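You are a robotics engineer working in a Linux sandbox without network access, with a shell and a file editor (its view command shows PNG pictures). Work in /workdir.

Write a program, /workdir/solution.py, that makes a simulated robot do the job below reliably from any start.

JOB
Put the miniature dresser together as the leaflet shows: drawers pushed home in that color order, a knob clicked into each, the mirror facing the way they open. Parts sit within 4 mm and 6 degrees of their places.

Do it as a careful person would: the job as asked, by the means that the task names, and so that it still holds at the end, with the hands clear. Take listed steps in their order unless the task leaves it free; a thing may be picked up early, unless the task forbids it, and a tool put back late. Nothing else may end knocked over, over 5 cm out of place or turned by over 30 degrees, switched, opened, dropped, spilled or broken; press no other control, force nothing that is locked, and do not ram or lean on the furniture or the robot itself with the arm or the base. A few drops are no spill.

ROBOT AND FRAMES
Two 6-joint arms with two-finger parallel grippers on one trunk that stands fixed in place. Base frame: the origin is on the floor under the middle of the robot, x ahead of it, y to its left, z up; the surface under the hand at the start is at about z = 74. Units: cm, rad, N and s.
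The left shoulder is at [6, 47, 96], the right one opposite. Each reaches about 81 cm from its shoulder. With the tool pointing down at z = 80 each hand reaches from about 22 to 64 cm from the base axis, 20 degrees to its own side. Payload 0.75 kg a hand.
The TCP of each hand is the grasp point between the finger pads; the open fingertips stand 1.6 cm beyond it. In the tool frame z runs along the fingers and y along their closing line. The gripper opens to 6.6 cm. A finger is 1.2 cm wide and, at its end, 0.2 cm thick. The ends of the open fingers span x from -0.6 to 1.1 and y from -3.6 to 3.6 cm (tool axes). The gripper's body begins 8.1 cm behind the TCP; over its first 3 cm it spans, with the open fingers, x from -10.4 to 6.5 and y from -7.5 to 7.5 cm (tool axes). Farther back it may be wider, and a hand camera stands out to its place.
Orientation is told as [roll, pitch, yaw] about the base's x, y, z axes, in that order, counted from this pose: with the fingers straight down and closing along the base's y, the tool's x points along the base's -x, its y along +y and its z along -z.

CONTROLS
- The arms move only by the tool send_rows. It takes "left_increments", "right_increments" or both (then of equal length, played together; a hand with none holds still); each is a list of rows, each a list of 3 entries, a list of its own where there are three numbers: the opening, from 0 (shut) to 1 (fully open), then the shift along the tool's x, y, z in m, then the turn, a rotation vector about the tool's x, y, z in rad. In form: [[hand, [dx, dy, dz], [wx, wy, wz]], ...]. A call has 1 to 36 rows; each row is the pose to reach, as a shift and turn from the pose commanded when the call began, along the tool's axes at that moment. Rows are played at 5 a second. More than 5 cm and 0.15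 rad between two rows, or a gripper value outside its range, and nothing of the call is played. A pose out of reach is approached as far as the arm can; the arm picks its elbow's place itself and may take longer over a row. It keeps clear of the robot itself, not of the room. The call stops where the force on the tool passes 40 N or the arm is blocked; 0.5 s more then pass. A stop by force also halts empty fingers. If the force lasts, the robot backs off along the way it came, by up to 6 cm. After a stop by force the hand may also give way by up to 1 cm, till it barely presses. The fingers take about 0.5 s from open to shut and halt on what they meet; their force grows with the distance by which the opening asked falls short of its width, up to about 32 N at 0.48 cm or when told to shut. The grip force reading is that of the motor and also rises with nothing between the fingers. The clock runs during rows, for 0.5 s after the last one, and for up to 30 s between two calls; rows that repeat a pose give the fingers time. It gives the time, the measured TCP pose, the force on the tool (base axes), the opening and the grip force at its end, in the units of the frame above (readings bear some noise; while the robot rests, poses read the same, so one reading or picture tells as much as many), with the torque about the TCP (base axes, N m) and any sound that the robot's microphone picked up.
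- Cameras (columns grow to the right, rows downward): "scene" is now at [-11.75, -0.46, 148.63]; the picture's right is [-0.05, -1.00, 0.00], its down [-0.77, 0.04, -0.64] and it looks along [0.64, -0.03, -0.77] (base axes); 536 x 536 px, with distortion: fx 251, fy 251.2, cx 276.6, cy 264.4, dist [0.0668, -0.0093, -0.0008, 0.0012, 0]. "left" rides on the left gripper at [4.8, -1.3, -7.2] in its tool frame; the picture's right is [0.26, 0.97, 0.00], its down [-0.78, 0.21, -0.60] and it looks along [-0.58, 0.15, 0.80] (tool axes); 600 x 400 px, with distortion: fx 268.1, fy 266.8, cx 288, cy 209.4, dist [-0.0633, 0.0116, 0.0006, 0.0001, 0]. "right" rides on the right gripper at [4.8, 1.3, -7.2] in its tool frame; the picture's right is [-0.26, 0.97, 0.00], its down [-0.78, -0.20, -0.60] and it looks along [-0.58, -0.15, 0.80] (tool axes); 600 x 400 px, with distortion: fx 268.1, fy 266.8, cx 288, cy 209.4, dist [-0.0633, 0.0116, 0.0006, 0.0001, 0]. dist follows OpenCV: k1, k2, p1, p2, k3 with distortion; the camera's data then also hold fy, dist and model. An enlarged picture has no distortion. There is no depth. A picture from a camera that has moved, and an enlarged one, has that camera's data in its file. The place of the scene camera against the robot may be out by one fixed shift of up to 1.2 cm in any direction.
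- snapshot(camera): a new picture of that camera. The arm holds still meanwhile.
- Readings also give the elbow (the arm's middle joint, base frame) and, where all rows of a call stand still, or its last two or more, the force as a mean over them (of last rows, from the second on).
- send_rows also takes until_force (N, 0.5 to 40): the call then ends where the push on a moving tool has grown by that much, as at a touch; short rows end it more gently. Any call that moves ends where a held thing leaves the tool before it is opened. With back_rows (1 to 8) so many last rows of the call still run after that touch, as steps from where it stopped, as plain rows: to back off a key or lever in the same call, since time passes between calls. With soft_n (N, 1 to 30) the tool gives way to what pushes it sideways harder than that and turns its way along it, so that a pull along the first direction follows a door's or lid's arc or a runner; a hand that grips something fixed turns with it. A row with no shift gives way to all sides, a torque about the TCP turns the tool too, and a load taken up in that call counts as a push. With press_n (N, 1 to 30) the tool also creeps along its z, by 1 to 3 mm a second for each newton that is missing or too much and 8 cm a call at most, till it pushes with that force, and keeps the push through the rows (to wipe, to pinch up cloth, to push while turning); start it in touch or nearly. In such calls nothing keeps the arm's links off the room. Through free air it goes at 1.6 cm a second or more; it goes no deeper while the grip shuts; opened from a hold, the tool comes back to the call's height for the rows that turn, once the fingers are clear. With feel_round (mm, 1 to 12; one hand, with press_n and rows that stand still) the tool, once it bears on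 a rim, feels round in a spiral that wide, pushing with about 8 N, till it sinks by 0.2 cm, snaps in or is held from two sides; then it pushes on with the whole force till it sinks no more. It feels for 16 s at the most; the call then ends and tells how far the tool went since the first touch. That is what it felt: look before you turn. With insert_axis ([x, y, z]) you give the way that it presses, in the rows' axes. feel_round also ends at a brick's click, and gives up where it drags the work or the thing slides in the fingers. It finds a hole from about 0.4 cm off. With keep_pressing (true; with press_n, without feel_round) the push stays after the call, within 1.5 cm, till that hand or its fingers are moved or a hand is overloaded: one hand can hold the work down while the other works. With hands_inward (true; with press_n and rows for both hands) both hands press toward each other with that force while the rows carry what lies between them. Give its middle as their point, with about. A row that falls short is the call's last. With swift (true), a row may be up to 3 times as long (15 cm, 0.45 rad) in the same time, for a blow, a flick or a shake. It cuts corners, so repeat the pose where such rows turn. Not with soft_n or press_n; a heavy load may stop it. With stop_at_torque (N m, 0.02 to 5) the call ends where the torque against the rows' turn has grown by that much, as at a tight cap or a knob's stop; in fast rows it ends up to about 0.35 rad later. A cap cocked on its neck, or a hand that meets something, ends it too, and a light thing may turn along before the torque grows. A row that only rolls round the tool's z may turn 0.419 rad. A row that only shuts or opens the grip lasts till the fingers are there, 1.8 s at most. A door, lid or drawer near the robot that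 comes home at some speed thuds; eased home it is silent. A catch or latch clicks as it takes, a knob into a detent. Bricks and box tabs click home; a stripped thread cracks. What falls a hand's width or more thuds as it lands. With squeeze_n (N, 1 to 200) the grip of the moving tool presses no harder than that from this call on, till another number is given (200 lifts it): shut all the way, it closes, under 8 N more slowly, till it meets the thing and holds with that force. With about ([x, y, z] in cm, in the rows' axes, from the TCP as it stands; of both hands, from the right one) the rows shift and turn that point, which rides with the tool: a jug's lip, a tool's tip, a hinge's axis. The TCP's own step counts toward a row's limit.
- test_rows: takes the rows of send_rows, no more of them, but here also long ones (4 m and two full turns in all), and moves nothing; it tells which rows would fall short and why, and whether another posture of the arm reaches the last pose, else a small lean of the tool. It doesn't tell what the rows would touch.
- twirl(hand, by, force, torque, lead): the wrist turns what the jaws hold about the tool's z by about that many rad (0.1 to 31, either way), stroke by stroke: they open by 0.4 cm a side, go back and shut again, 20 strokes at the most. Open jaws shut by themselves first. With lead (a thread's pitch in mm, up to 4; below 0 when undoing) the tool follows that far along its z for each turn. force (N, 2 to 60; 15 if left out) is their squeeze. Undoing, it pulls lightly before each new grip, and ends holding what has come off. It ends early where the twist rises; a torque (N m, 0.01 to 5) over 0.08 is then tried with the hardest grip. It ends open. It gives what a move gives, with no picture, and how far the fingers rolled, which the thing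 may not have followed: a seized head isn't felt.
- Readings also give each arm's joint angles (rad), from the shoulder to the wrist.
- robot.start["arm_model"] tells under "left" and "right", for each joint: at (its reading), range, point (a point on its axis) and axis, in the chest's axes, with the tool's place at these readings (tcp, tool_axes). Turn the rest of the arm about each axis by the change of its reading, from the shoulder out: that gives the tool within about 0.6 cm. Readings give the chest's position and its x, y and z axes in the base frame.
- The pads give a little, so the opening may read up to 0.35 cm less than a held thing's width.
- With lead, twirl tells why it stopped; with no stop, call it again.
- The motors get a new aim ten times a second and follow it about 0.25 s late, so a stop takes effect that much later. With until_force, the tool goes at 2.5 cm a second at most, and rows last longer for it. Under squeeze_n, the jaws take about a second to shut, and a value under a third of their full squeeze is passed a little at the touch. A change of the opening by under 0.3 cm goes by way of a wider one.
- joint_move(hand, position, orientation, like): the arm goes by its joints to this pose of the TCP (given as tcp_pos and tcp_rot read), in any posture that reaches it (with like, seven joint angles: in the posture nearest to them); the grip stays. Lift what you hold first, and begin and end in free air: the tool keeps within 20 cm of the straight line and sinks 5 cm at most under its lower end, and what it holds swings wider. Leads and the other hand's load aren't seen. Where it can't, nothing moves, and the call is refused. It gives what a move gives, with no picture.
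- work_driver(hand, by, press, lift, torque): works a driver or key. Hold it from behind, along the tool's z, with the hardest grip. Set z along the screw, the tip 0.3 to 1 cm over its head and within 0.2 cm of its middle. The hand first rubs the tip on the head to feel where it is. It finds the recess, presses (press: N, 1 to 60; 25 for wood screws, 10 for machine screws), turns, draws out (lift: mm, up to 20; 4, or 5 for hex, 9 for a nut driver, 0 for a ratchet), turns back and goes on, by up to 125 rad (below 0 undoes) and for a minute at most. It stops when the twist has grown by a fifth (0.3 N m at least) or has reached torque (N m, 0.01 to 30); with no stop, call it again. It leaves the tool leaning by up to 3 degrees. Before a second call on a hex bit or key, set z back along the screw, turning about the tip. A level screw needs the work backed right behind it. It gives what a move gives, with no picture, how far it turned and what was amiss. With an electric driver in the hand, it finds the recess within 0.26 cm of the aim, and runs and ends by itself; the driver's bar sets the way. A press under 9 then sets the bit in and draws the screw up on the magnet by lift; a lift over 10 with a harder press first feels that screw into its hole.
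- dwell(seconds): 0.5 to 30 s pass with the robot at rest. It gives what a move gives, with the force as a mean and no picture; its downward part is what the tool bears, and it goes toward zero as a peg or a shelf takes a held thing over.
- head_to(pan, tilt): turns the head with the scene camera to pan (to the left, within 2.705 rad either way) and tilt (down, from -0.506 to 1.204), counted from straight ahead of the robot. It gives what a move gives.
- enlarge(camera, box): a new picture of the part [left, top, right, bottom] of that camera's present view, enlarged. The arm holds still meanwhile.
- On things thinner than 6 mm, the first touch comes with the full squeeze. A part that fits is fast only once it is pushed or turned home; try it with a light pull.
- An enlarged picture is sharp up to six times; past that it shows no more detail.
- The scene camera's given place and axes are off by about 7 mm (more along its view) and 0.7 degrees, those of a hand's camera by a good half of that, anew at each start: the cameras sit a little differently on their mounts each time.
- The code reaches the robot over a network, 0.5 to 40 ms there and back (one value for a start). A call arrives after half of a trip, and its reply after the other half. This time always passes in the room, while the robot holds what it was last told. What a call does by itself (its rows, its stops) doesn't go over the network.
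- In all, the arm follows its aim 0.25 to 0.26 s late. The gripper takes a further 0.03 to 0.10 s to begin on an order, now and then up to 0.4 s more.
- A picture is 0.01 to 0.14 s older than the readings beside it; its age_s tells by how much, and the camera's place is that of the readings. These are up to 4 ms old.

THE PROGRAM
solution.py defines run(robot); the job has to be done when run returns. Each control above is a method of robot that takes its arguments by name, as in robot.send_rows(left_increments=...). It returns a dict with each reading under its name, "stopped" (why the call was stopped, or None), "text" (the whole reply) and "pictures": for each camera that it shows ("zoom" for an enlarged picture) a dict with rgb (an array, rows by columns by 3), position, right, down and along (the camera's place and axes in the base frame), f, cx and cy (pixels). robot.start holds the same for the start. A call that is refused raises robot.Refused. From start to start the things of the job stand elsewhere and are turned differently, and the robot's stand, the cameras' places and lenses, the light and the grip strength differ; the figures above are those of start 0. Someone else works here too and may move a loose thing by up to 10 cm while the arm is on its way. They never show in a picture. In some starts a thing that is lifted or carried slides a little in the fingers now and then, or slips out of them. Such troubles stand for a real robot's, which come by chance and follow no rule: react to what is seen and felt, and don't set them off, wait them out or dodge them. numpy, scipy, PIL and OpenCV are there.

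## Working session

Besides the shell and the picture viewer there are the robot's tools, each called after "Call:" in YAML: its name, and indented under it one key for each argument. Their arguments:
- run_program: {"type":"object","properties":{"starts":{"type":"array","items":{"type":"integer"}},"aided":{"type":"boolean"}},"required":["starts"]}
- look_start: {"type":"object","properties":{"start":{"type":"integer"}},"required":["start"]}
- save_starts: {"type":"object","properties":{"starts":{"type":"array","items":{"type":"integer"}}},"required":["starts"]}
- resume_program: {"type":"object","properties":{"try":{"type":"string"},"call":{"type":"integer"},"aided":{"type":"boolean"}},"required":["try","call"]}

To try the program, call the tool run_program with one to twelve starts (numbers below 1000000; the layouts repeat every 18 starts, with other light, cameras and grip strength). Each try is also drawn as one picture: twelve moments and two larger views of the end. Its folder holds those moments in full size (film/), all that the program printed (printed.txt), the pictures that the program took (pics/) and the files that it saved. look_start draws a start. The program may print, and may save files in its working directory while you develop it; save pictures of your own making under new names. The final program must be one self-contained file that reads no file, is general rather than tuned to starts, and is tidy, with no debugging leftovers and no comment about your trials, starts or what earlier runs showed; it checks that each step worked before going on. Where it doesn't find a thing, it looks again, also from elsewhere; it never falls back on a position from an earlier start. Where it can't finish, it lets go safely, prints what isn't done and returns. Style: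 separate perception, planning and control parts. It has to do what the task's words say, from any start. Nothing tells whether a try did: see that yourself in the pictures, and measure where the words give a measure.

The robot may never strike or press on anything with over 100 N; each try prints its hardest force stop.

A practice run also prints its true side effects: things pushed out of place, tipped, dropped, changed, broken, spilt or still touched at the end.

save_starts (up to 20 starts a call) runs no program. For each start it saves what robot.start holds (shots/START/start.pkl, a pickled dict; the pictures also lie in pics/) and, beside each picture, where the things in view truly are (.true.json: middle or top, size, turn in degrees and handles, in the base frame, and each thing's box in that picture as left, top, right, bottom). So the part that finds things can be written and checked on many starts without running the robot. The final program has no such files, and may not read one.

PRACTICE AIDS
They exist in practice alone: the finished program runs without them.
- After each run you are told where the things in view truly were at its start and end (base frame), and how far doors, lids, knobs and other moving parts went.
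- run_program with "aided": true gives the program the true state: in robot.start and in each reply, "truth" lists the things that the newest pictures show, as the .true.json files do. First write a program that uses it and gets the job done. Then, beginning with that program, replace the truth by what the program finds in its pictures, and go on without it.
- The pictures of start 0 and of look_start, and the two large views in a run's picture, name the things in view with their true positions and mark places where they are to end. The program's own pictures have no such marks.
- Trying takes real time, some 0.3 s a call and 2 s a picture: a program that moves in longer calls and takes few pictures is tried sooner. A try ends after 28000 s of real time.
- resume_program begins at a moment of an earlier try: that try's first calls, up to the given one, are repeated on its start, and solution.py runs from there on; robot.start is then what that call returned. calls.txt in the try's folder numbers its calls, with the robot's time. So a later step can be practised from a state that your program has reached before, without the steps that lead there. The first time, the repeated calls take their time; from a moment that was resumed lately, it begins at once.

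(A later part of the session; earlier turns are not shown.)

```bash
cd /workdir; cat src/d_finding.py; cat dev/dry.py
```

```text
# ======================================================================================
# Perception: colours, and finding the parts
# ======================================================================================

class Palette:
    """Tells how much a colour looks like a material, with the bench top as the white balance."""

    BENCH_RGB = np.array([170.0, 152.0, 105.0])
    # For each material: (log brightness, log red/green, log green/blue) from dark to bright, and the two spreads.
    TONES = {
        BENCH: ([(4.3, 0.14, 0.42), (4.9, 0.11, 0.35), (5.15, 0.10, 0.33)], (0.025, 0.04)),
        MAHOGANY: ([(2.6, 0.7, 0.4), (3.4, 0.62, 0.59), (4.0, 0.48, 0.44), (4.55, 0.38, 0.3)], (0.06, 0.11)),
        OAK: ([(3.1, 0.4, 0.72), (4.0, 0.34, 0.79), (4.8, 0.22, 0.54), (5.1, 0.19, 0.5)], (0.035, 0.07)),
        COPPER: ([(2.4, 0.36, 0.1), (2.8, 0.72, 0.32), (3.2, 0.82, 0.64), (3.5, 0.71, 0.84), (3.9, 0.62, 0.77), (4.45, 0.47, 0.53),
                  (5.2, 0.39, 0.44)], (0.05, 0.11)),
        CREAM: ([(3.6, 0.05, 0.16), (4.2, 0.07, 0.26), (5.4, 0.03, 0.21), (5.7, 0.02, 0.16)], (0.025, 0.04)),
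        GREEN: ([(3.3, -0.26, 0.46), (4.3, -0.22, 0.42), (5.4, -0.2, 0.27)], (0.035, 0.06)),
        TEAL: ([(2.7, -0.75, 0.1), (3.8, -1.0, 0.14), (5.0, -0.82, 0.05)], (0.14, 0.06)),
        BLUE: ([(2.5, -0.2, -0.3), (3.4, -0.44, -0.39), (4.8, -0.45, -0.36)], (0.06, 0.06)),
        ROBOT: ([(2.3, 0.0, 0.07), (4.3, 0.0, 0.07)], (0.07, 0.1)),
        HOLE: ([(2.2, 0.4, 0.15), (3.9, 0.2, 0.3)], (0.5, 0.5)),
        GLASS: ([(4.3, 0.08, 0.32), (5.2, 0.0, 0.18)], (0.06, 0.1)),
        STEEL: ([(2.7, 0.05, 0.4), (5.3, 0.15, 0.4)], (0.2, 0.3)),
        UNKNOWN: ([(2.0, 0.0, 0.0), (6.0, 0.0, 0.0)], (9.0, 9.0)),
    }
    LEVELS = np.arange(2.0, 6.0, 0.05)

    def __init__(self, bench_rgb):
        self.gain = (self.BENCH_RGB / bench_rgb).astype(np.float32)
        self.table = np.zeros((len(self.TONES), len(self.LEVELS), 5), np.float32)
        for material, (knots, spreads) in self.TONES.items():
            levels, reds, greens = np.array(knots).T
            grain = 1.5 / np.exp(self.LEVELS)
            beyond = (self.LEVELS - np.clip(self.LEVELS, levels[0], levels[-1])) / 0.15
            self.table[material] = np.c_[np.interp(self.LEVELS, levels, reds), np.interp(self.LEVELS, levels, greens),
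                                         np.hypot(spreads[0], grain), np.hypot(spreads[1], grain), beyond ** 2]

    def likeness(self, colours, material, tolerance=1.0):
        logs = np.log(colours * self.gain + 8)
        level = np.clip((logs.mean(-1) - self.LEVELS[0]) / 0.05, 0, len(self.LEVELS) - 1).astype(int)
        red, green, red_spread, green_spread, beyond = np.moveaxis(self.table[material, level], -1, 0)
        miss = ((logs[..., 0] - logs[..., 1] - red) / red_spread) ** 2 + ((logs[..., 1] - logs[..., 2] - green) / green_spread) ** 2
        clipped = colours.max(-1) > 246
        miss = np.where(clipped, miss / 6, miss) + np.where(clipped & (material == CREAM), 0, beyond)
        return np.exp(-0.25 * np.maximum(miss / tolerance ** 2 - 2, 0))

    @classmethod
    def of_bench(cls, colours):
        """The palette for a set of colours of which the bench top makes up the largest part."""
        logs = np.log(colours + 8) @ np.array([[1, -1, 0], [0, 1, -1], [0.1, 0.1, 0.1]]).T
        logs, colours = (values[(logs[:, 0] > -0.05) & (logs[:, 1] > 0.1)] for values in (logs, colours))
        if len(logs) < 40:
            return None
        near = np.linalg.norm(logs[::len(logs) // 200 + 1, None] - logs, axis=2) < 0.06
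        return cls(np.median(colours[near[near.sum(1).argmax()]], 0))


def pixel_grid(low, high, step):
    return np.stack(np.meshgrid(np.arange(low[0], high[0], step), np.arange(low[1], high[1], step)), -1).astype(float)


def stitch(pictures):
    """One wide picture from enlarged pictures of the same camera."""
    f = pictures[0]["f"]
    corners = np.array([(np.array([(0, 0), p["rgb"].shape[1::-1]]) - (p["cx"], p["cy"])) * f / p["f"] for p in pictures])
    low, high = np.ceil([corners[:, 0, 0].min(), corners[:, 0, 1].max()]), np.floor([corners[:, 1, 0].max(), corners[:, 1, 1].min()])
    width, height = (high - low).astype(int)
    nearest = np.abs(np.arange(width)[:, None] + low[0] - corners[:, :, 0].mean(1)).argmin(1)
    rgb = np.zeros((height, width, 3), np.uint8)
    for k, p in enumerate(pictures):
        scale = p["f"] / f
        warp = np.c_[np.eye(2) * scale, (low + 0.5) * scale + (p["cx"] - 0.5, p["cy"] - 0.5)]
        tile = cv2.warpAffine(np.asarray(p["rgb"]), warp, (width, height), flags=cv2.INTER_CUBIC | cv2.WARP_INVERSE_MAP, borderMode=cv2.BORDER_REPLICATE)
        rgb[:, nearest == k] = tile[:, nearest == k]
    return {"rgb": rgb, "f": f, "cx": -low[0], "cy": -low[1]}


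def resting(shape, up, yaw, spot, level=TABLE):
    """The pose of a shape that rests with its own direction `up` upward and its middle over the spot."""
    rotation = turn(Z * yaw) @ frame(up, X if abs(up[0]) < 0.5 else Y)[:3, :3].T
    middle = rotation @ shape.centre
    return pose(rotation, (spot[0] - middle[0], spot[1] - middle[1], level - (shape.hull @ rotation[2]).min()))


def holder_places(holder):
    return [holder.world @ shift(x, y, HOLDER_HEIGHT) for x, y in HOLDER_HOLES]


def sliding(node, shifts, yaw, slack=0.02, lean=0.0):
    """The freedom of a thing that rests on the bench. The standing carcass is set upright; if touched, it may lean."""
    world = node.world
    if node.shape is not CARCASS or world[2, 2] < 0.98:
        return Freedom(node, (shifts, shifts, slack), (5 * slack, 5 * slack, yaw))
    node.put(resting(CARCASS, Z, heading(world[:, 0]), world[:2, 3]))
    return Freedom(node, (shifts, shifts, slack), (5 * slack + lean, 5 * slack + lean / 2, yaw), node.world, apply(node.world, (0, LEG_Y, 0)))


def coverage(view, body, scenery):
    """How well the colours suit a body's visible faces, and what share of the body is in sight."""
    pixels, depths = view.project(apply(body.world, body.shape.hull))
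    if depths.min() < 1:
        pixels = np.array([(0, 0), view.size])
    low, high = pixels.min(0), pixels.max(0)
    grid = pixel_grid(low, high, max(1.0, math.sqrt(np.prod(high - low) / 500))).reshape(-1, 2)
    eye, rays = view.camera.world[:3, 3], view.rays(grid)
    distance, owner, material, _ = cast(eye, rays, [body])
    whole = (owner == 0).sum()
    shown = np.flatnonzero((owner == 0) & view.inside(grid))
    shown = shown[cast(eye, rays[shown], [other for other in scenery if other is not body])[0] > distance[shown] - 0.05]
    if len(shown) < 8:
        return 0.0, 0.0
    colours = view.sample(grid[shown, None])[:, 0]
    return float(np.average(view.palette.likeness(colours, material[shown], 1.4), weights=lit(colours))), len(shown) / whole


def quality(fit, *bodies):
    """From 0 to 1: how well edges and colours bear fitted bodies out, in the views that show enough of them."""
    scores, weights = [], []
    for view, body in itertools.product(fit.views, bodies):
        (edges, strokes), (colours, shown) = fit.match(body, view), coverage(view, body, fit.scenery)
        if strokes > 2.5 and shown > 0.12:
            scores.append(edges * (0.45 + 0.55 * colours))
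            weights.append(strokes * shown)
    return float(np.average(scores, weights=weights)) if scores else None


class Search:
    """Looks in one view for parts whose place is not known, among the things that are."""

    FAIR, SURE = 0.62, 0.72

    def __init__(self, view, scenery):
        self.view, self.scenery = view, scenery

    def seeds(self, shape, count, near=None, reach=None):
        """Pixels with much of a shape's colour that no known thing accounts for, on the bench or near a point."""
        view, stride = self.view, 3
        grid = pixel_grid((0, 0), view.size // stride, 1) * stride + (stride - 1) / 2
        evidence = np.max([view.material_map(stride, paint) for paint in shape.paints], 0)
        evidence = evidence * (1 - view.material_map(stride, BENCH) * (view.small(stride).max(2) < 246))
        spots = view.on_level(grid.reshape(-1, 2), TABLE + min(shape.radius / 2, 7))
        allowed = (spots[:, 0] > 14) & (spots[:, 0] < 70) & (np.abs(spots[:, 1]) < 62)
        if near is not None:
            allowed &= np.linalg.norm(spots[:, :2] - near[:2], axis=1) < reach + shape.radius
        evidence = evidence * (allowed.reshape(evidence.shape) & (evidence > 0.2))
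        ids, eye = np.flatnonzero(evidence), view.camera.world[:3, 3]
        expected = cast(eye, view.rays(grid.reshape(-1, 2)[ids]), self.scenery)[2]
        suits = view.palette.likeness(view.small(stride).reshape(-1, 3)[ids], expected, 1.4)
        evidence.flat[ids] *= np.where(np.isin(expected, (UNKNOWN, BENCH)), 1, 1 - suits)
        if not evidence.any():
            return
        size = shape.radius * view.f / np.median(np.linalg.norm(spots[evidence.ravel() > 0] - eye, axis=1)) / stride
        density = cv2.GaussianBlur(evidence, (0, 0), 0.45 * size)
        if shape.radius < 3:
            density -= cv2.GaussianBlur(evidence, (0, 0), 1.6 * size)
        for _ in range(count):
            row, column = np.unravel_index(density.argmax(), density.shape)
            if density[row, column] < 0.04:
                return
            yield grid[row, column]
            cv2.circle(density, (int(column), int(row)), int(0.9 * size) + 1, 0, -1)

    def levels(self, shape, seed):
        """The heights that a shape seen at this pixel may rest on."""
        eye = self.view.camera.world[:3, 3]
        rays = self.view.rays(seed + pixel_grid((-1, -1), (2, 2), 1).reshape(-1, 2) * 0.4 * shape.radius * self.view.f / (eye[2] - TABLE))
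        distance, owner, material, normal = cast(eye, rays, self.scenery)
        heights = np.round(eye[2] + rays[:, 2] * distance, 1)[(normal[:, 2] > 0.95) & ~np.isin(material, (ROBOT, UNKNOWN, BENCH))]
        return sorted({TABLE, *(height for height in heights if (np.abs(heights - height) < 0.2).sum() > 4)})

    def poses(self, shape, seed, stances):
        """Every resting pose that puts the shape's middle on this pixel, and a knob's places in the holder."""
        for (up, period), level in itertools.product(stances, self.levels(shape, seed)):
            height = apply(resting(shape, up, 0, (0, 0), level), shape.centre)[2]
            spot = self.view.on_level(seed, height)[0]
            for yaw in range(0, max(period, 1), 15 if shape.radius > 3 else 30):
                yield resting(shape, up, math.radians(yaw), spot, level)
        for holder in (body for body in self.scenery if shape is KNOB and body.shape is HOLDER):
            for place in holder_places(holder):
                if norm(self.view.on_level(seed, place[2, 3] + 1)[0] - place[:3, 3]) < 2.5:
                    yield place

    def plausible(self, part):
        """A factor for a fitted pose: lower where it overlaps another thing, higher in a hole of the holder."""
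        others = [body for body in self.scenery if body.shape.pieces[0].material != ROBOT]
        for holder in (body for body in others if part.shape is KNOB and body.shape is HOLDER):
            if part.world[2, 2] > 0.9 and min(norm(place[:3, 3] - part.world[:3, 3]) for place in holder_places(holder)) < 0.3:
                return 1.1
        depth = Obstacles(others).distance(apply(part.world, np.vstack([part.shape.hull, part.shape.centre]))).min()
        return 1.0 if depth > -0.3 else 0.8

    def best(self, part, poses, riders=(), fits=6, extra=()):
        """Sweep the view from each pose, fit the likeliest ones, leave the part at the best and give its quality."""
        view, bodies, trials = self.view, [part, *riders], []
        scenery = self.scenery + bodies
        for candidate in poses:
            part.put(candidate)
            size = part.shape.radius * view.f / norm(part.middle - view.camera.world[:3, 3])
            outlines = [o for o in (Outline(view, body, scenery, 70) for body in bodies) if len(o.edge) > 3]
            for score, step in sweep(outlines, 0.6 * size + 4, int(np.clip(size / 20, 1, 4)), 2) if outlines else ():
                pixel = view.project(part.middle)[0] + step
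                trials.append((score, shift(*(view.on_level(pixel, part.middle[2])[0] - part.middle)) @ candidate, size))
        best = (0.0, part.world)
        for _, candidate, size in sorted(trials, key=lambda trial: -trial[0])[:fits]:
            part.put(candidate)
            reach = int(np.clip(size / 7, 4, 18))
            fit = Fit([view], bodies, [sliding(part, 0.12 * part.shape.radius, 9), *extra], scenery).run((reach, max(4, reach // 2)))
            score = np.mean([quality(fit, body) or 0.0 for body in bodies]) * self.plausible(part)
            best = max(best, (score, part.world), key=lambda entry: entry[0])
            fit.set(0 * fit.values)
        part.put(best[1])
        return best[0]

    def find(self, part, near=None, reach=None, unusual=False, tries=4):
        """Put the part where the view shows it best; the quality of that, or 0 if it is not to be seen."""
        shape, best = part.shape, (0.0, part.world)
        stances = shape.stances if unusual else shape.stances[:shape.usual]
        for seed in self.seeds(shape, tries, near, reach):
            score = self.best(part, self.poses(shape, seed, stances), fits=5 + len(stances))
            best = max(best, (score, part.world), key=lambda entry: entry[0])
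            if score > self.SURE:
                break
        part.put(best[1])
        return best[0]


CLUTTER_HEIGHT = 7.5


class Scene:
    """What is known of the things on the bench. Only the things listed in `known` have a place."""

    CELLS = np.stack(np.meshgrid(np.arange(12.5, 68), np.arange(-59.5, 60), indexing="ij"), -1)

    def __init__(self):
        self.bench, self.sill, self.rack, self.holder, self.carcass, self.top, self.mirror = (
            Frame(shift(z=TABLE), None, shape) for shape in (WORKTOP, SILL, RACK, HOLDER, CARCASS, TOP, MIRROR))
        self.shelves = [Frame(np.eye(4), None, SHELF) for _ in GROOVES]
        self.drawers = [Frame(np.eye(4), None, shape) for shape in DRAWERS]
        self.knobs = [Frame(np.eye(4), None, KNOB) for _ in DRAWERS]
        self.parts = [*self.drawers, self.carcass, self.top, self.holder, *self.shelves, self.mirror, *self.knobs]
        self.known = [self.bench]
        self.bare, self.cluttered = np.zeros((2, *self.CELLS.shape[:2]), bool)
        self.clutter = []

    def loose(self):
        """The known things that neither a hand nor the carcass holds."""
        return [part for part in self.parts if part in self.known and part.parent is None]

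    def solids(self):
        """All that a hand has to keep off."""
        return self.known + self.clutter + [Frame(LEAFLETS_ON_SILL, self.sill, LEAFLETS)] * (self.sill in self.known)

    def family(self, part):
        return [body for body in self.known if body.under(part)]

    def anchors(self):
        return [body for body in self.known if body not in (self.bench, self.sill)]

    def forget(self, part):
        """The part is not where it was thought to be. What was fitted into it is kept with it."""
        part.attach(None)
        self.known = [body for body in self.known if not body.under(part)]

    def remember(self, part):
        self.known += [body for body in self.parts if body.under(part) and body not in self.known]

    def find_rack(self, view, robot):
        """The rack with the shelves and the mirror in it; it also gives a first measure of the camera's place."""
        upright = spin(Z, -np.pi / 2)
        riders = [self.mirror, *self.shelves]
        for rider, x in zip(riders, RACK_SLOTS):
            rider.parent = self.rack
            rider.local = shift(x, 0, 0.25) @ upright if rider is self.mirror else shift(x, 0, 0.2 + DEPTH / 2) @ upright @ spin(X, -np.pi / 2)
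        search = Search(view, self.known + robot)
        for yaws, seed in itertools.product(((0,), range(0, 360, 15)), list(search.seeds(RACK, 5))):
            poses = [resting(RACK, Z, math.radians(yaw), view.on_level(seed, TABLE + 3)[0]) for yaw in yaws]
            if search.best(self.rack, poses, riders, 4, [Freedom(view.camera, 1, 0.7)]) > Search.FAIR:
                self.known += [self.rack, *riders, self.sill]
                self.adjust(view, robot, (14, 7))
                return True
        return False

    def adjust(self, view, robot, reaches=()):
        """Fit the scene camera's place and all resting things together."""
        bodies = self.anchors()
        freedoms = [Freedom(view.camera, 1, 0.7)] + [sliding(body, 1, 2) for body in bodies if body.parent is None]
        Fit([view], bodies, freedoms, self.known + robot).run(reaches).polish()
        self.sill.put(shift(self.rack.middle[0] + SILL_BEHIND_RACK, self.rack.middle[1], TABLE))

    def check(self, view, robot):
        """Follow the loose parts that have shifted a little, and forget those that the view shows to be gone."""
        for part in self.loose():
            scenery, bodies = self.known + robot, self.family(part)
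            if coverage(view, part, [body for body in scenery if not body.under(part)])[1] < 0.3:
                continue
            fit = Fit([view], bodies, [sliding(part, 0.3, 2, 0.03)], scenery).solve()
            score = quality(fit, *bodies)
            if score is None or score < Search.FAIR - 0.1:
                fit.set(0 * fit.values)
                if score is not None:
                    self.forget(part)

    def search(self, view, robot, parts=None, unusual=False):
        """Look for the missing parts; those in front first, as they hide the others."""
        for needed in (Search.SURE, Search.FAIR):
            hopeless = set()
            for part in parts or self.parts:
                if part not in self.known and part.parent is None and part.shape not in hopeless:
                    before = part.world
                    if Search(view, self.known + robot).find(part, unusual=unusual) > needed:
                        self.remember(part)
                    else:
                        part.put(before)
                        hopeless.add(part.shape)

    def map_bench(self, view, robot):
        """Note where the bench is bare or bears a part that can be taken away, and where other things lie on it."""
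        points, grid = np.insert(self.CELLS, 2, TABLE, -1), self.bare.shape
        pixels, eye = view.project(points)[0], view.camera.world[:3, 3]
        open_bench = (cast(eye, unit(points - eye).reshape(-1, 3), self.known + robot)[2] == BENCH).reshape(grid)
        shown = cv2.erode((open_bench & view.inside(pixels)).astype(np.uint8), np.ones((3, 3))).astype(bool)
        colours = view.sample(pixels)
        wooden = view.palette.likeness(colours, BENCH, 2.5) > 0.4
        logs, counted = np.log(colours + 8), (shown & wooden).astype(np.float32)[..., None]
        miss = logs - cv2.blur(logs * counted, (15, 15)) / (cv2.blur(counted, (15, 15))[..., None] + 1e-6)
        plain = wooden & (np.abs(miss[..., 0] - miss[..., 2]) < 0.13) & (np.abs(miss.mean(-1)) < 0.2)
        covered = Obstacles([part for part in self.loose() if part is not self.holder]).distance(points + 0.5 * Z) < 2.5
        self.bare |= (shown & wooden) | covered
        front, right = ((self.bare.mean(axis) > 0.3).argmax() + 3 for axis in (1, 0))
        on_bench = (self.CELLS >= self.CELLS[front, right]).all(-1) & (points[..., 0] < self.sill.world[0, 3] - 2)
        self.cluttered = np.where(shown, ~plain & on_bench, self.cluttered) & ~covered
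        self.clutter = []
        patches = cv2.morphologyEx(self.cluttered.astype(np.uint8), cv2.MORPH_CLOSE, np.ones((3, 3), np.uint8))
        for column, row, columns, rows, area in cv2.connectedComponentsWithStats(patches)[2][1:]:
            if area > max(5, rows * columns / 5) and min(rows, columns) > 2:
                patch = block((0, rows), (0, columns), (0, min(CLUTTER_HEIGHT, max(rows, columns))), UNKNOWN)
                self.clutter.append(Frame(shift(*self.CELLS[row, column] - 0.5, TABLE), None, Shape("clutter", [patch])))

    def room_at(self, points):
        """How far these points are, in plan, from anything that is not known to be bare bench."""
        room = cv2.distanceTransform(np.pad(self.bare & (Obstacles(self.clutter).distance(np.insert(self.CELLS, 2, TABLE, -1)) > 0), 1).astype(np.uint8), cv2.DIST_L2, 5) - 0.5
        cells = np.clip(np.rint(points[..., :2] - self.CELLS[0, 0]).astype(int) + 1, 0, np.array(room.shape) - 1)
        return room[cells[..., 0], cells[..., 1]]
# dry run of the real Job on true layouts with a perfect robot and no cameras
exec(open('/workdir/dev/off.py').read())
LOG=[]
def play(self,aims,**k):
    rows,aims=self.rows(aims); self.q=aims[-1].copy(); self.aim=self.q.copy(); Arm.nrows+=len(rows)
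    bad=~np.isfinite(strain(self.model,np.array(aims)))
    if bad.any(): LOG.append('!strain(%s)'%sys._getframe(3).f_code.co_name)
    if self.opening>0 or self.grip is None: self.width=self.opening
    if self.held is not None and self.held.shape is KNOB and self.held.world[2,3]>79 and sys._getframe(4).f_code.co_name=='click_in': self.snaps+=1
    self.place_frames()
Arm.nrows=0; Arm.play=play; Servos.lag=lambda s,q,w:np.zeros(6); Servos.learn=lambda *a:None; Arm.synchronise=lambda s:None
def fingers(self,o,squeeze=200):
    self.opening=o; self.width=sys._getframe(1).f_locals['grip'].width if o==0 else o; self.place_frames()
Arm.set_fingers=fingers
Eyes.look=lambda *a,**k:True; Eyes.survey=lambda s:None; Eyes.search_by_hand=lambda *a:None
Worker.get_ready=lambda s:None; Worker.calibrate=lambda s,a:None
sd=Worker.sight_drawer
def sight_drawer(s,arm,d,seat,spread):
    if spread==.4: d.local=seat.frame.local
    return seat.offset(d)[2]
Worker.sight_drawer=sight_drawer
pl=Worker.plan
def plan(s,part,*a,**k):
    t=time.time(); m=pl(s,part,*a,**k); dt=time.time()-t
    LOG.append(part.name[:2]+m.arm.side[0].upper()+('' if m.last else '*')+('(%.0fs)'%dt if dt>8 else '')); return m
Worker.plan=plan
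def dry(n,prep=None):
    job=make(n); job.robot.Refused=KeyError; S=job.scene; LOG.clear(); t=time.time(); Arm.nrows=0
    for k in S.knobs:
        if k not in S.known: k.put(holder_places(S.holder)[S.knobs.index(k)]); S.known.append(k)
    if prep: prep(job)
    job.MOST_SETBACKS=1; job.run()
    print(n,'site',job.site.x,job.site.y,' '.join(LOG),'rows',Arm.nrows,'%.0fs'%(time.time()-t),flush=True)
    return job
if __name__=='__main__':
    for n in map(int,sys.argv[1:]): dry(n)
```

```bash
cd /workdir; cat src/b_shapes.py; cat dev/off.py dev/t43.py; cat dev/tail.py dev/build.py
```

```text
# ======================================================================================
# Shapes of the parts
# ======================================================================================

UNKNOWN, BENCH, MAHOGANY, OAK, COPPER, CREAM, GREEN, TEAL, BLUE, ROBOT, HOLE, GLASS, STEEL = range(13)


class Piece:
    """A convex solid swept between two outlines, with its face planes and its edges."""

    def __init__(self, lower, upper, material, round_sides=False, rims=(True, True)):
        lower, upper = np.asarray(lower, float), np.asarray(upper, float)
        self.material, self.points = material, np.vstack([lower, upper])
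        self.centre = self.points.mean(0)
        self.radius = np.linalg.norm(self.points - self.centre, axis=1).max()
        after, above = np.roll(lower, -1, 0), np.roll(upper, -1, 0)
        cap = np.cross(lower - lower.mean(0), after - lower.mean(0)).sum(0)
        normals = unit(np.vstack([np.cross(above - lower, upper - after), cap, cap]))
        anchors = np.vstack([(lower + after + upper + above) / 4, lower.mean(0), upper.mean(0)])
        normals *= np.sign(((anchors - self.centre) * normals).sum(1))[:, None]
        self.normals, self.offsets = normals, (normals * anchors).sum(1)
        sides, count = normals[:-2], len(lower)
        before = np.roll(sides, 1, 0)
        smooth = (sides * before).sum(1) > (0.0 if round_sides else 0.85)
        edges = [(lower, upper, sides, before, smooth)]
        for ring, following, normal, sharp in ((lower, after, normals[-2], rims[0]), (upper, above, normals[-1], rims[1])):
            if sharp:
                edges.append((ring, following, sides, np.tile(normal, (count, 1)), np.zeros(count, bool)))
        self.edges = [np.concatenate(column) for column in zip(*edges)]


def prism(outline, axis, low, high, material, **options):
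    """An outline in the two other axes (in rising order), drawn out along an axis."""
    outline = np.asarray(outline, float)
    return Piece(np.insert(outline, axis, low, 1), np.insert(outline, axis, high, 1), material, **options)


def block(xs, ys, zs, material):
    return prism([(xs[0], ys[0]), (xs[1], ys[0]), (xs[1], ys[1]), (xs[0], ys[1])], 2, zs[0], zs[1], material)


def ellipse(a, b, centre=(0, 0), count=16):
    angles = (np.arange(count) + 0.5) * 2 * np.pi / count
    return np.c_[np.cos(angles) * a, np.sin(angles) * b] + centre


def rounded(half_x, half_y, radius, centre=(0, 0), steps=3):
    corners = [(1, 1), (-1, 1), (-1, -1), (1, -1)]
    return np.array([(sx * (half_x - radius) + radius * math.cos(a), sy * (half_y - radius) + radius * math.sin(a))
                     for k, (sx, sy) in enumerate(corners)
                     for a in (k + np.arange(steps + 1) / steps) * np.pi / 2]) + centre


def lathe(profile, material, centre=(0, 0), count=16):
    """A turned solid about a vertical axis; the profile lists (height, radius)."""
    rings = [np.insert(ellipse(r, r, centre, count), 2, z, 1) for z, r in profile]
    return [Piece(rings[k], rings[k + 1], material, round_sides=True)
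            for k in range(len(rings) - 1) if profile[k + 1][0] > profile[k][0]]


def mark(outline, axis, level, outward, material=HOLE):
    """A hole or an inlay, drawn as a film on a face."""
    return prism(outline, axis, level - 0.01 * outward, level + 0.004 * outward, material, round_sides=True, rims=(False, True))


def balance(points, up):
    """The direction, near the given one, that points up when these points have come to rest on a level."""
    planes, centre = ConvexHull(points).equations, (points.min(0) + points.max(0)) / 2
    for _ in range(2):
        up = -planes[(planes[:, :3] @ up / (planes[:, :3] @ centre + planes[:, 3])).argmax(), :3]
    return up


class Shape:
    """The pieces that a camera sees, and the boxes (low corner, high corner) that a hand must keep off.

    A stance is a way of resting on the bench: the shape's own direction that then points up, and the
    angle after which it looks the same again when it is turned on the spot. The usual stances come first.
    """

    def __init__(self, name, pieces, boxes=None, stances=(), usual=1, paints=None):
        self.name, self.pieces, self.usual = name, pieces, usual
        self.paints = paints or (pieces[0].material,)
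        self.points = np.vstack([piece.points for piece in pieces])
        self.low, self.high = self.points.min(0), self.points.max(0)
        self.centre, self.radius = (self.low + self.high) / 2, norm(self.high - self.low) / 2
        self.hull = self.points[ConvexHull(self.points).vertices]
        self.stances = [(balance(self.hull, np.asarray(up, float)), period) for up, period in stances]
        self.boxes = np.array([(self.low, self.high)] if boxes is None else boxes, float)
        self.edges = [np.concatenate(column) for column in zip(*(piece.edges for piece in pieces))]


# The carcass stands on its origin; x runs across it, y toward its back.
WALL_IN, WALL_OUT, FRONT, BACK, FLOOR, CROWN = 5.42, 6.3, -4.75, 4.27, 4.28, 22.58
GROOVES, GROOVE_WIDTH = (8.8, 13.5, 18.2), 0.62
BAYS = (6.27, 10.98, 15.68, 20.38)
DOWELS = [(x, y) for x in (-5.86, 5.86) for y in (-2.85, 2.85)]
DEPTH, DRAWER_PLAY, LEG_Y, OVERHANG = 8.9, 0.5, 4.16, 0.7
BOSS_Y, BOSS_TOP, PLATE = 1.15, 2.4, 0.79
PEG, TAB = 0.79, 1.2
COLOUR_ORDER = (("cream", CREAM), ("green", GREEN), ("teal", TEAL), ("blue", BLUE))


def carcass_shape():
    pieces = [prism(rounded(6.68, 5.08, 0.3, steps=1), 2, 3.56, FLOOR, MAHOGANY),
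              block((-WALL_OUT, WALL_OUT), (BACK, BACK + 0.5), (FLOOR, CROWN), OAK)]
    cuts = [FLOOR] + [z + way * GROOVE_WIDTH / 2 for z in GROOVES for way in (-1, 1)] + [CROWN]
    leg = [(0, 0.6), (0.37, 0.75), (0.79, 0.5), (2.16, 0.91), (2.88, 0.63), (3.56, 0.89)]
    for side in (-1, 1):
        pieces.append(block((side * 5.83, side * WALL_OUT), (FRONT, BACK), (FLOOR, CROWN), MAHOGANY))
        pieces += [block((side * WALL_IN, side * 5.83), (FRONT, BACK), cuts[k:k + 2], MAHOGANY) for k in (0, 2, 4, 6)]
        for y in (-LEG_Y, LEG_Y):
            pieces += lathe(leg, MAHOGANY, (side * 5.6, y), 10)
    for spot in DOWELS:
        pieces += lathe([(CROWN, 0.31), (CROWN + 0.4, 0.31), (CROWN + 0.77, 0.14)], OAK, spot, 10)
    return Shape("carcass", pieces, [((-6.7, -5.1, 0), (6.7, 5.1, FLOOR)), ((-WALL_OUT, BACK, FLOOR), (WALL_OUT, BACK + 0.5, CROWN)),
                                     ((-WALL_OUT, FRONT, FLOOR), (-WALL_IN, BACK, CROWN + 0.5)),
                                     ((WALL_IN, FRONT, FLOOR), (WALL_OUT, BACK, CROWN + 0.5))],
                 stances=[(up, 360) for up in (Z, -Y, X, -X, Y)], paints=(MAHOGANY, OAK))


def drawer_shape(name, paint):
    """The origin is the middle of the front; the axes are those of the carcass."""
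    pieces = [block((-5.3, 5.3), (0, 0.9), (-2, 2), paint), mark(ellipse(0.33, 0.33, count=12), 1, 0, -1),
              block((-5.2, 5.2), (0.9, 8.6), (-1.99, -1.59), OAK), block((-5, 5), (8.48, DEPTH), (-1.8, 1.69), paint)]
    pieces += [block((side * 5.2, side * 4.8), (0.9, 8.6), (-1.59, 1.7), paint) for side in (-1, 1)]
    boxes = [((-5.3, 0, -2), (5.3, 0.9, 2)), ((-5.2, 0, -2), (5.2, DEPTH, -1.6)), ((-5.2, 8.5, -2), (5.2, DEPTH, 1.7)),
             ((-5.2, 0, -2), (-4.8, DEPTH, 1.7)), ((4.8, 0, -2), (5.2, DEPTH, 1.7))]
    return Shape(name, pieces, boxes, stances=[(up, 360) for up in (-Y, Z, -Z, X, -X, Y)])


def top_shape():
    pieces = [prism(rounded(7, 5.45, 0.5), 2, 0, PLATE, MAHOGANY),
              prism(rounded(3.48, 1.15, 0.45, (0, BOSS_Y)), 2, PLATE, BOSS_TOP, MAHOGANY),
              mark(rounded(1.67, 0.32, 0.3, (0, BOSS_Y)), 2, BOSS_TOP, 1)]
    pieces += [mark(ellipse(0.34, 0.34, spot, 12), 2, level, way) for spot in DOWELS for level, way in ((PLATE, 1), (0, -1))]
    return Shape("top", pieces, [((-7, -5.45, 0), (7, 5.45, PLATE)), ((-3.5, BOSS_Y - 1.15, PLATE), (3.5, BOSS_Y + 1.15, BOSS_TOP))],
                 stances=[(Z, 360), ((0, -0.3, -1), 360), (-Z, 360)])


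def mirror_shape():
    """The origin is the end of the tab; the glass faces -y."""
    centre = (0, 4.63)
    return Shape("mirror", [prism(ellipse(2.9, 3.47, centre, 32), 1, -0.355, 0.355, COPPER),
                            mark(ellipse(2.29, 2.83, centre, 32), 1, -0.355, -1, GLASS),
                            block((-2, 2), (-0.355, 0.355), (TAB, 2.0), COPPER), block((-1.5, 1.5), (-0.2, 0.2), (0, TAB), COPPER)],
                 stances=[(-Y, 360), (Y, 360)], usual=2)


def knob_shape():
    """The origin is where the peg meets the flange."""
    return Shape("knob", lathe([(-PEG, 0.195), (0.1 - PEG, 0.297), (0, 0.297)], STEEL, count=12)
                 + lathe([(0, 0.65), (0.2, 0.65), (0.41, 0.4), (0.71, 0.4), (0.91, 0.856), (1.72, 0.856), (1.97, 0.61)], COPPER, count=20),
                 stances=[(Z, 0), (-Z, 0), ((1, 0, -0.1), 360)], usual=3, paints=(COPPER,))


# Where the parts belong: in the carcass's frame, and for a knob in its drawer's.
SHELF_SEATS = [shift(0, BACK - DEPTH / 2, z) for z in GROOVES]
DRAWER_SEATS = [shift(0, BACK - DEPTH, z) for z in reversed(BAYS)]
TOP_SEAT, MIRROR_SEAT, KNOB_SEAT = shift(z=CROWN), shift(0, BOSS_Y, CROWN + BOSS_TOP - TAB), spin(X, np.pi / 2)

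HOLDER_HOLES, HOLDER_HEIGHT = [(x, y) for x in (-2.5, 2.5) for y in (-2.5, 2.5)], 1.2
RACK_SLOTS, RACK_HEIGHT = (-8.88, -2.88, 3.12, 9.12), 1.6
SILL_BEHIND_RACK, SILL_HEIGHT = 14.6, 11.0

CARCASS, TOP, MIRROR, KNOB = carcass_shape(), top_shape(), mirror_shape(), knob_shape()
DRAWERS = [drawer_shape(name, paint) for name, paint in COLOUR_ORDER]
SHELF = Shape("shelf", [prism(rounded(5.75, DEPTH / 2, 0.23, steps=1), 2, -0.25, 0.25, OAK)], stances=[(Z, 180)])
RACK = Shape("rack", [block((-10.47, 10.47), (-6.6, 6.6), (0, RACK_HEIGHT), OAK)], stances=[(Z, 360)])
HOLDER = Shape("holder", [block((-4.19, 4.19), (-4.19, 4.19), (0, HOLDER_HEIGHT), OAK)]
               + [mark(ellipse(0.34, 0.34, spot, 12), 2, HOLDER_HEIGHT, 1) for spot in HOLDER_HOLES], stances=[(Z, 90)])
WORKTOP = Shape("bench", [block((16, 70), (-90, 90), (-3, 0), BENCH)], [((16, -120, -10), (90, 120, 0))])
# The window sill has its origin on the bench under its lip; leaflets lean on it, left of the rack.
SILL = Shape("sill", [block((0, 16), (-100, 22), (SILL_HEIGHT - 1.2, SILL_HEIGHT), UNKNOWN)],
             [((0, -120, SILL_HEIGHT - 1.2), (30, 120, SILL_HEIGHT)), ((2, -120, 0), (30, 120, SILL_HEIGHT))])
LEAFLETS, LEAFLETS_ON_SILL = Shape("leaflets", [block((0, 15), (9.5, 120), (0, 30), UNKNOWN)]), shift(z=SILL_HEIGHT) @ spin(Y, 0.26)

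# The hand, in the tool frame. A finger's sections are (z, lowest x, highest x, inner y, outer y).
FINGER_SECTIONS = np.array([(1.59, -0.18, 0.85, 0.0, 0.1), (-2.68, -1.65, 1.67, 0.4, 2.1), (-5.5, -2.65, 2.43, 0.68, 2.74), (-8.1, -2.2, 2.4, 0.7, 2.8)])
PINCH = np.array([0.33, 0.0, 1.6])


def finger_shape(side):
    rings = [[(a, side * i, z), (b, side * i, z), (b, side * o, z), (a, side * o, z)] for z, a, b, i, o in FINGER_SECTIONS]
    return Shape("finger", [Piece(rings[k], rings[k + 1], ROBOT) for k in range(len(rings) - 1)])


FINGERS = {side: finger_shape(side) for side in (-1, 1)}
PALM = Shape("palm", [prism([(-1.8, -7.7), (1.8, -7.7), (3.2, 0), (1.8, 7.7), (-1.8, 7.7), (-3.2, 0)], 2, -11.2, -8.1, ROBOT),
                      block((-3, 3), (-3, 3), (-21, -11.2), ROBOT), block((-10.6, -3), (-2.6, 2.6), (-16, -10), ROBOT)])
LENS = Shape("lens", [block((-1.3, 1.3), (-1.3, 3.0), (-2.4, -0.3), ROBOT)])
LIMB = Shape("limb", [block((-3.5, 3.5), (-3.5, 3.5), (-3, 33), ROBOT)])
# offline planning on true layouts
exec(open('/workdir/dev/ld.py').read())
import copy
def truth_of(s):
    L=[t for f in sorted(glob.glob(f'/workdir/shots/{s}/pics/*.true.json')) for t in json.load(open(f))['things']]
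    p=f'/workdir/runs/006_start{s}/survey.pkl'; out=[]
    if os.path.exists(p):
        t=pickle.load(open(p,'rb'))['truth']; L+=t if isinstance(t,list) else t['things']
    for t in L:
        if not any(u['name']==t['name'] and np.linalg.norm(np.array(u['centre'])-t['centre'])<1 for u in out): out.append(t)
    return out
class Fake:
    def __init__(s,n): s.start=pickle.load(open(f'/workdir/shots/{n}/start.pkl','rb'))
def park(W):
    for a in W.arms:
        a.q=a.motors.solve(pose(TOOL_DOWN,np.multiply(W.PARK,(1,-a.motors.sign,1))))[0]; a.aim=a.q.copy(); a.place_frames()
def make(n):
    job=Job(Fake(n)); S=job.scene; park(job.worker); knobs=iter(S.knobs)
    for t in truth_of(n):
        nm=t['name']; c=np.array(t['centre']); R=turn(Z*np.radians(t.get('yaw',0)))
        b=None
        if 'miniature' in nm:
            b=S.carcass
            if t['tilt']>45: R=R@turn(-X*np.radians(t['tilt']))
        elif 'dresser top' in nm: b=S.top
        elif 'drawer' in nm: b=[d for d in S.drawers if d.name in nm][0]; R=R@turn(-X*np.pi/2)
        elif 'copper knob' in nm:
            b=next(knobs)
            if t['tilt']>170: R=R@turn(X*np.pi)
            elif t['tilt']>20: R=resting(KNOB,KNOB.stances[2][0],np.radians(t['yaw']),c)[:3,:3]
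        elif 'mirror' in nm:
            b=S.mirror; S.rack.put(shift(c[0]+8.88,c[1],74)); S.holder.put(shift(c[0]+1.03,c[1]-14.5,74)); S.sill.put(shift(c[0]+8.88+14.6,c[1],74))
            for s,x in zip(S.shelves,RACK_SLOTS[1:]): s.put(S.rack.world@shift(x,0,.2+DEPTH/2)@spin(Z,-np.pi/2)@spin(X,-np.pi/2))
            S.known+=[S.rack,S.holder,S.sill,*S.shelves]
        if b: b.put(pose(R,c-R@b.shape.centre)); S.known.append(b)
    r=S.rack.world[:3,3]; C=S.CELLS
    S.bare=(C[...,0]>r[0]-22.3)&(C[...,0]<r[0]+15)&(C[...,1]>r[1]-25)&(Obstacles([S.rack,S.holder]).distance(np.insert(C,2,74.5,-1))>.8)
    S.clutter=[Frame(shift(r[0]+x,r[1]+y,74),None,Shape('clutter',[block((0,a),(0,b),(0,7.5),UNKNOWN)])) for x,y,a,b in ((-10,53,8,25),(1,57,11,22))]
    return job
import sys; A=sys.argv[1:]; sys.argv=sys.argv[:1]
exec(open('/workdir/dev/dry.py').read())
def show(P,c): return ' '.join('%s%d%s:%.1f'%('LR'[a],np.degrees(np.arctan2(P.grips[g].tool[0,2],-P.grips[g].tool[2,2])),'+-'[int(P.grips[g].tool[1,1]<0)],c[a,g]) for a,g in zip(*np.nonzero(np.isfinite(c))))
for n in map(int,A):
    job=make(n); S=job.scene; W=job.worker; site=Site.choose(S,W.arms)
    for s,l in zip(S.shelves,SHELF_SEATS): s.parent,s.local=S.carcass,l
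    S.carcass.put(site.standing()); P=MovePlanner(S,W.arms,S.top); pl=Seat(S.carcass,TOP_SEAT,TOP).place()
    print(n,where(S.top),'site',site.y,'rack',S.rack.middle[:2]); print('  take',show(P,P.taking_costs())); print('  goal',show(P,P.room_costs(pl,P.reach_costs(pl)).min(-1)))
    fp=free_places(S,S.top); print('  stops',len(fp),np.array([p.world[:2,3] for p in fp]).round(0)[::6].tolist())
    c=np.array([P.room_costs(p,P.reach_costs(p)).min(-1) for p in fp]).reshape(-1,2,len(P.grips)); print('  at stops',show(P,c.min(0)) if len(c) else '')


# ================= DEV TAIL =================
import pickle, io, time, base64, traceback, zlib
np.set_printoptions(precision=2, suppress=True, linewidth=170)
_G = globals()
_print = print
def print(*a, **k):
    with open('trace.txt', 'a') as f: _print(*a, file=f)
    if not str(a[0]).startswith('  ') and not (str(a[0]).startswith('== ') and DEV.get('quiet') and not str(a[0]).startswith('== end')): _print(*a)
def _ids():
    d = {}
    for k, v in _G.items():
        if isinstance(v, Shape) or (isinstance(v, type) and v.__module__ == Shape.__module__): d[id(v)] = k
    for i, v in enumerate(DRAWERS): d[id(v)] = 'DRAWERS[%d]' % i
    for i, v in FINGERS.items(): d[id(v)] = 'FINGERS[%d]' % i
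    return d
def dumps(obj, pictures=False):
    ids = _ids()
    class P(pickle.Pickler):
        def persistent_id(self, o):
            if isinstance(o, Proxy): return '_ROBOT'
            if not pictures and isinstance(o, np.ndarray) and o.ndim == 3 and o.dtype == np.uint8 and o.shape[0] > 100: return 'np.zeros(%s,np.uint8)' % (o.shape,)
            return ids.get(id(o))
    f = io.BytesIO(); P(f).dump(obj); return zlib.compress(f.getvalue(), 1)
def loads(b):
    class U(pickle.Unpickler):
        def persistent_load(self, k): return eval(k, _G)
    return U(io.BytesIO(zlib.decompress(b))).load()
_ROBOT = None

class Proxy:
    def __init__(s, robot, n=0):
        s.robot, s.n, s.start, s.Refused, s.t, s.truth, s.pics, s.log = robot, n, robot.start, robot.Refused, 0, None, 0, []
    def __getattr__(s, name):
        def call(**k):
            r = getattr(s.robot, name)(**k); s.n += 1; s.t = r.get('t', s.t); s.last = r
            if r.get('truth'): s.truth = r['truth']
            s.log.append((s.n, name, k, {a: b for a, b in r.items() if a not in ('pictures', 'arm_model')}))
            if any('out of reach' in a for a in r): print('   #%d REACH' % s.n, [b for a, b in r.items() if 'out of reach' in a])
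            if r.get('stopped'): print('   #%d STOP %s' % (s.n, r['stopped']))
            for l in r.get('text', '').split('\n'):
                if l and name not in ('enlarge', 'snapshot') and not l.startswith(('t:', 'left', 'right', 'chest', 'head', 'stopped', 'truth', 'stops so far')): print('   #%d TEXT' % s.n, l[:200])
            return r
        return call
def draw(view, bodies, scenery, sc=1, gain=1.3):
    im = cv2.resize(np.clip(view.image[..., ::-1] * gain, 0, 255).astype(np.uint8), None, fx=sc, fy=sc, interpolation=cv2.INTER_CUBIC)
    for b in bodies:
        o = Outline(view, b, scenery)
        if not len(o.edge): continue
        o.measure(4); q = (np.minimum(o.strength / .5, 1) * np.exp(-.5 * (o.found / 1.2) ** 2)).max(1)
        for p, n, l, g in zip(o.pixels, o.across, o.length, q):
            t = n[::-1] * (1, -1) * l * .3; f = lambda v: tuple(int(x) for x in ((v + .5) * sc - .5) * 16)
            cv2.line(im, f(p - t), f(p + t), (0, 255, 0) if g > .45 else (255, 0, 255), 1, cv2.LINE_AA, 4)
    return im
def where(b):
    w = b.world
    return '%s %s z%s x%s' % (b.name, b.middle.round(1), w[:3, 2].round(2), w[:3, 0].round(2))
def wrap_method(cls, name, before=None, after=None):
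    f = getattr(cls, name)
    def g(self, *a, **k):
        c = before(self, *a, **k) if before else None
        r = f(self, *a, **k)
        if after: after(self, r, c, *a, **k)
        return r
    setattr(cls, name, g)
_RAW = []
def _view_after(self, r, c, picture, *a, **k): _RAW.append(picture)
wrap_method(View, '__init__', None, _view_after)
def _look_before(self, arm, freedoms=(), *a, **k):
    _RAW.clear(); return dumps((_JOB, arm, freedoms, a, k)), arm.tool.copy(), time.time(), [f.node.world for f in freedoms]
def _look_after(self, fit, c, arm, freedoms=(), *a, **k):
    n = _ROBOT.n; d = difference(arm.tool, c[1])
    s = '   #%d look %s %s hand %.2f %.1f' % (n, arm.side[0], 'FAIL' if fit is None else ' '.join('%.2f/%d' % fit.match(view=v) for v in fit.views), norm(d[:3]), np.degrees(norm(d[3:])))
    for f, w in zip(freedoms, c[3]):
        g = gap(f.node.local, f.prior); s += ' | %s q%.2f %.2f %.1f' % (f.node.name, (quality(fit, *self.scene.family(f.node)) or -1) if fit and f.node.shape else 0, g[0], np.degrees(g[1]))
    print(s, ' %.1fs' % (time.time() - c[2]), 'WIDE' * bool(fit and freedoms and fit.freedoms[1].root[0, 0] > 1.1 * freedoms[0].root[0, 0]))
    raw = list(_RAW)
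    open('l%04d.pk' % n, 'wb').write(pickle.dumps((c[0], [dict(p, rgb=cv2.imencode('.jpg', np.asarray(p['rgb']), [1, 97])[1]) for p in raw], _ROBOT.truth)))
    views = fit.views if fit else [View(p, cam) for p, cam in zip(raw, (arm.camera, self.camera))]
    ims = [draw(v, self.scene.anchors(), self.scenery()) for v in views]
    cv2.imwrite('l%04d.jpg' % n, np.hstack([cv2.resize(i, (i.shape[1] * 400 // i.shape[0], 400), interpolation=cv2.INTER_AREA) for i in ims]))
wrap_method(Eyes, 'look', _look_before, _look_after)
_PANO = []
wrap_method(Eyes, 'panorama', None, lambda self, r, c: _PANO.append(r))
def _survey_before(self): _RAW.clear(); return dumps(_JOB), {b: b.world for b in self.scene.known}, time.time()
def _survey_after(self, r, c):
    n, S = _ROBOT.n, self.scene; v = _PANO.pop()
    open('s%04d.pk' % n, 'wb').write(pickle.dumps((c[0], [dict(p, rgb=cv2.imencode('.jpg', np.asarray(p['rgb']), [1, 97])[1]) for p in _RAW], _ROBOT.truth)))
    cv2.imwrite('s%04d.jpg' % n, draw(v, S.anchors(), self.scenery()))
    print('   #%d survey missing %s moved %s %.1fs' % (n, [p.name for p in S.parts if p not in S.known],
          [(p.name, round(norm(p.world[:3, 3] - c[1][p][:3, 3]), 1)) for p in S.loose() if p in c[1] and norm(p.world[:3, 3] - c[1][p][:3, 3]) > .4], time.time() - c[2]))
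wrap_method(Eyes, 'survey', _survey_before, _survey_after)
def _plan_after(self, m, c, part, *a, **k):
    t = m.start @ m.grip.tool; e = m.end @ m.grip.tool
    print('   plan %s %s last=%s from %s along %s to %s along %s cam %s %.1fs' % (part.name, m.arm.side, m.last, t[:3, 3].round(0), t[:3, 2], e[:3, 3].round(0), e[:3, 2], e[:3, 0], time.time() - c))
wrap_method(Worker, 'plan', lambda *a, **k: time.time(), _plan_after)
wrap_method(Arm, 'set_fingers', None, lambda self, r, c, *a, **k: print('   #%d fingers %s -> %.2f' % (_ROBOT.n, a, self.width)))
def _off(seat, part): return seat.offset(part) * [1, 1, 1, 57, 57, 57]
def _true(name): return [(t['centre'], t['yaw'], t['tilt']) for t in _ROBOT.truth or () if name in t['name']]
wrap_method(Worker, 'sight_seat', None, lambda self, r, c, arm, seat, *a, **k: print('        seen', _off(seat, arm.held)))
for _m in ('steer', 'guide'):
    wrap_method(Worker, _m, None, lambda self, r, c, arm, seat, *a, _m=_m, **k: print('   #%d %s' % (_ROBOT.n, _m), _off(seat, arm.held), arm.reply[arm.side + '_ft_force'], 'w%.2f' % arm.width))
_SERVO = []
wrap_method(Arm, 'play', lambda self, aims, **k: (self.q.copy(), self.aim.copy()), lambda self, r, c, aims, **k: _SERVO.append((_ROBOT.n, self.side, c[0], c[1], np.array(aims), self.q.copy(), self.servos.load, r, self.reply[self.side + '_ft_force'])))
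_FAILS = []
def checkpoint(job, index):
    open('c%02d.pk' % index, 'wb').write(pickle.dumps((_ROBOT.n, dumps(job))))
    pickle.dump((_SERVO, _ROBOT.log), open('log.pkl', 'wb'))
def run(robot):
    global _ROBOT, _JOB
    if DEV.get('state'):
        n, blob = pickle.loads(base64.b64decode(DEV['state'])); _ROBOT = Proxy(robot, n); _JOB = loads(blob)
    else:
        _ROBOT = Proxy(robot); _JOB = Job(_ROBOT)
    t0 = time.time()
    try:
        if 'experiment' in _G: return experiment(_JOB)
        attempt = Job.attempt
        def logged(job, name, step):
            i = [n for n, _, _ in job.steps()].index(name)
            if i >= DEV.get('stop', 99) or time.time() - t0 > DEV.get('limit', 4200): raise KeyboardInterrupt
            if not job.worker.setbacks: checkpoint(job, i)
            else: checkpoint(job, 50 + len(_FAILS)); _FAILS.append(i)
            print('== %d %s  #%d t=%.0f real=%.0f%s' % (i, name, _ROBOT.n, _ROBOT.t, time.time() - t0, ' c%d' % (49 + len(_FAILS)) if job.worker.setbacks else ''))
            attempt(job, name, step)
        Job.attempt = logged
        _JOB.run()
    except KeyboardInterrupt:
        pass
    except Exception:
        print(traceback.format_exc(limit=-4)[-900:])
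    finally:
        checkpoint(_JOB, 99); print('== end #%d t=%.0f real=%.0f' % (_ROBOT.n, _ROBOT.t, time.time() - t0))
# usage: build.py final | build.py [stop=N] [from=RUN:STEP] [exp=file]
import sys,glob,base64,pickle
src=''.join(open(f).read() for f in sorted(glob.glob('/workdir/src/*.py')))
if sys.argv[1:]!=['final']:
    o=dict(a.split('=') for a in sys.argv[1:]); DEV={'quiet':1}
    if 'stop' in o: DEV['stop']=int(o['stop'])
    if 'from' in o:
        r,k=o['from'].split(':'); d=glob.glob('/workdir/runs/'+r+'*')[0]; b=open(f'{d}/c{int(k):02d}.pk','rb').read()
        DEV.update(state=base64.b64encode(b).decode(),first=int(o.get('first',k))); print('resume',d.split('/')[-1],'call',pickle.loads(b)[0])
    src+=open('/workdir/dev/tail.py').read()+'DEV = %r\n'%DEV
    if 'exp' in o: src+=open(o['exp']).read()
compile(src,'solution.py','exec'); open('/workdir/solution.py','w').write(src)
```

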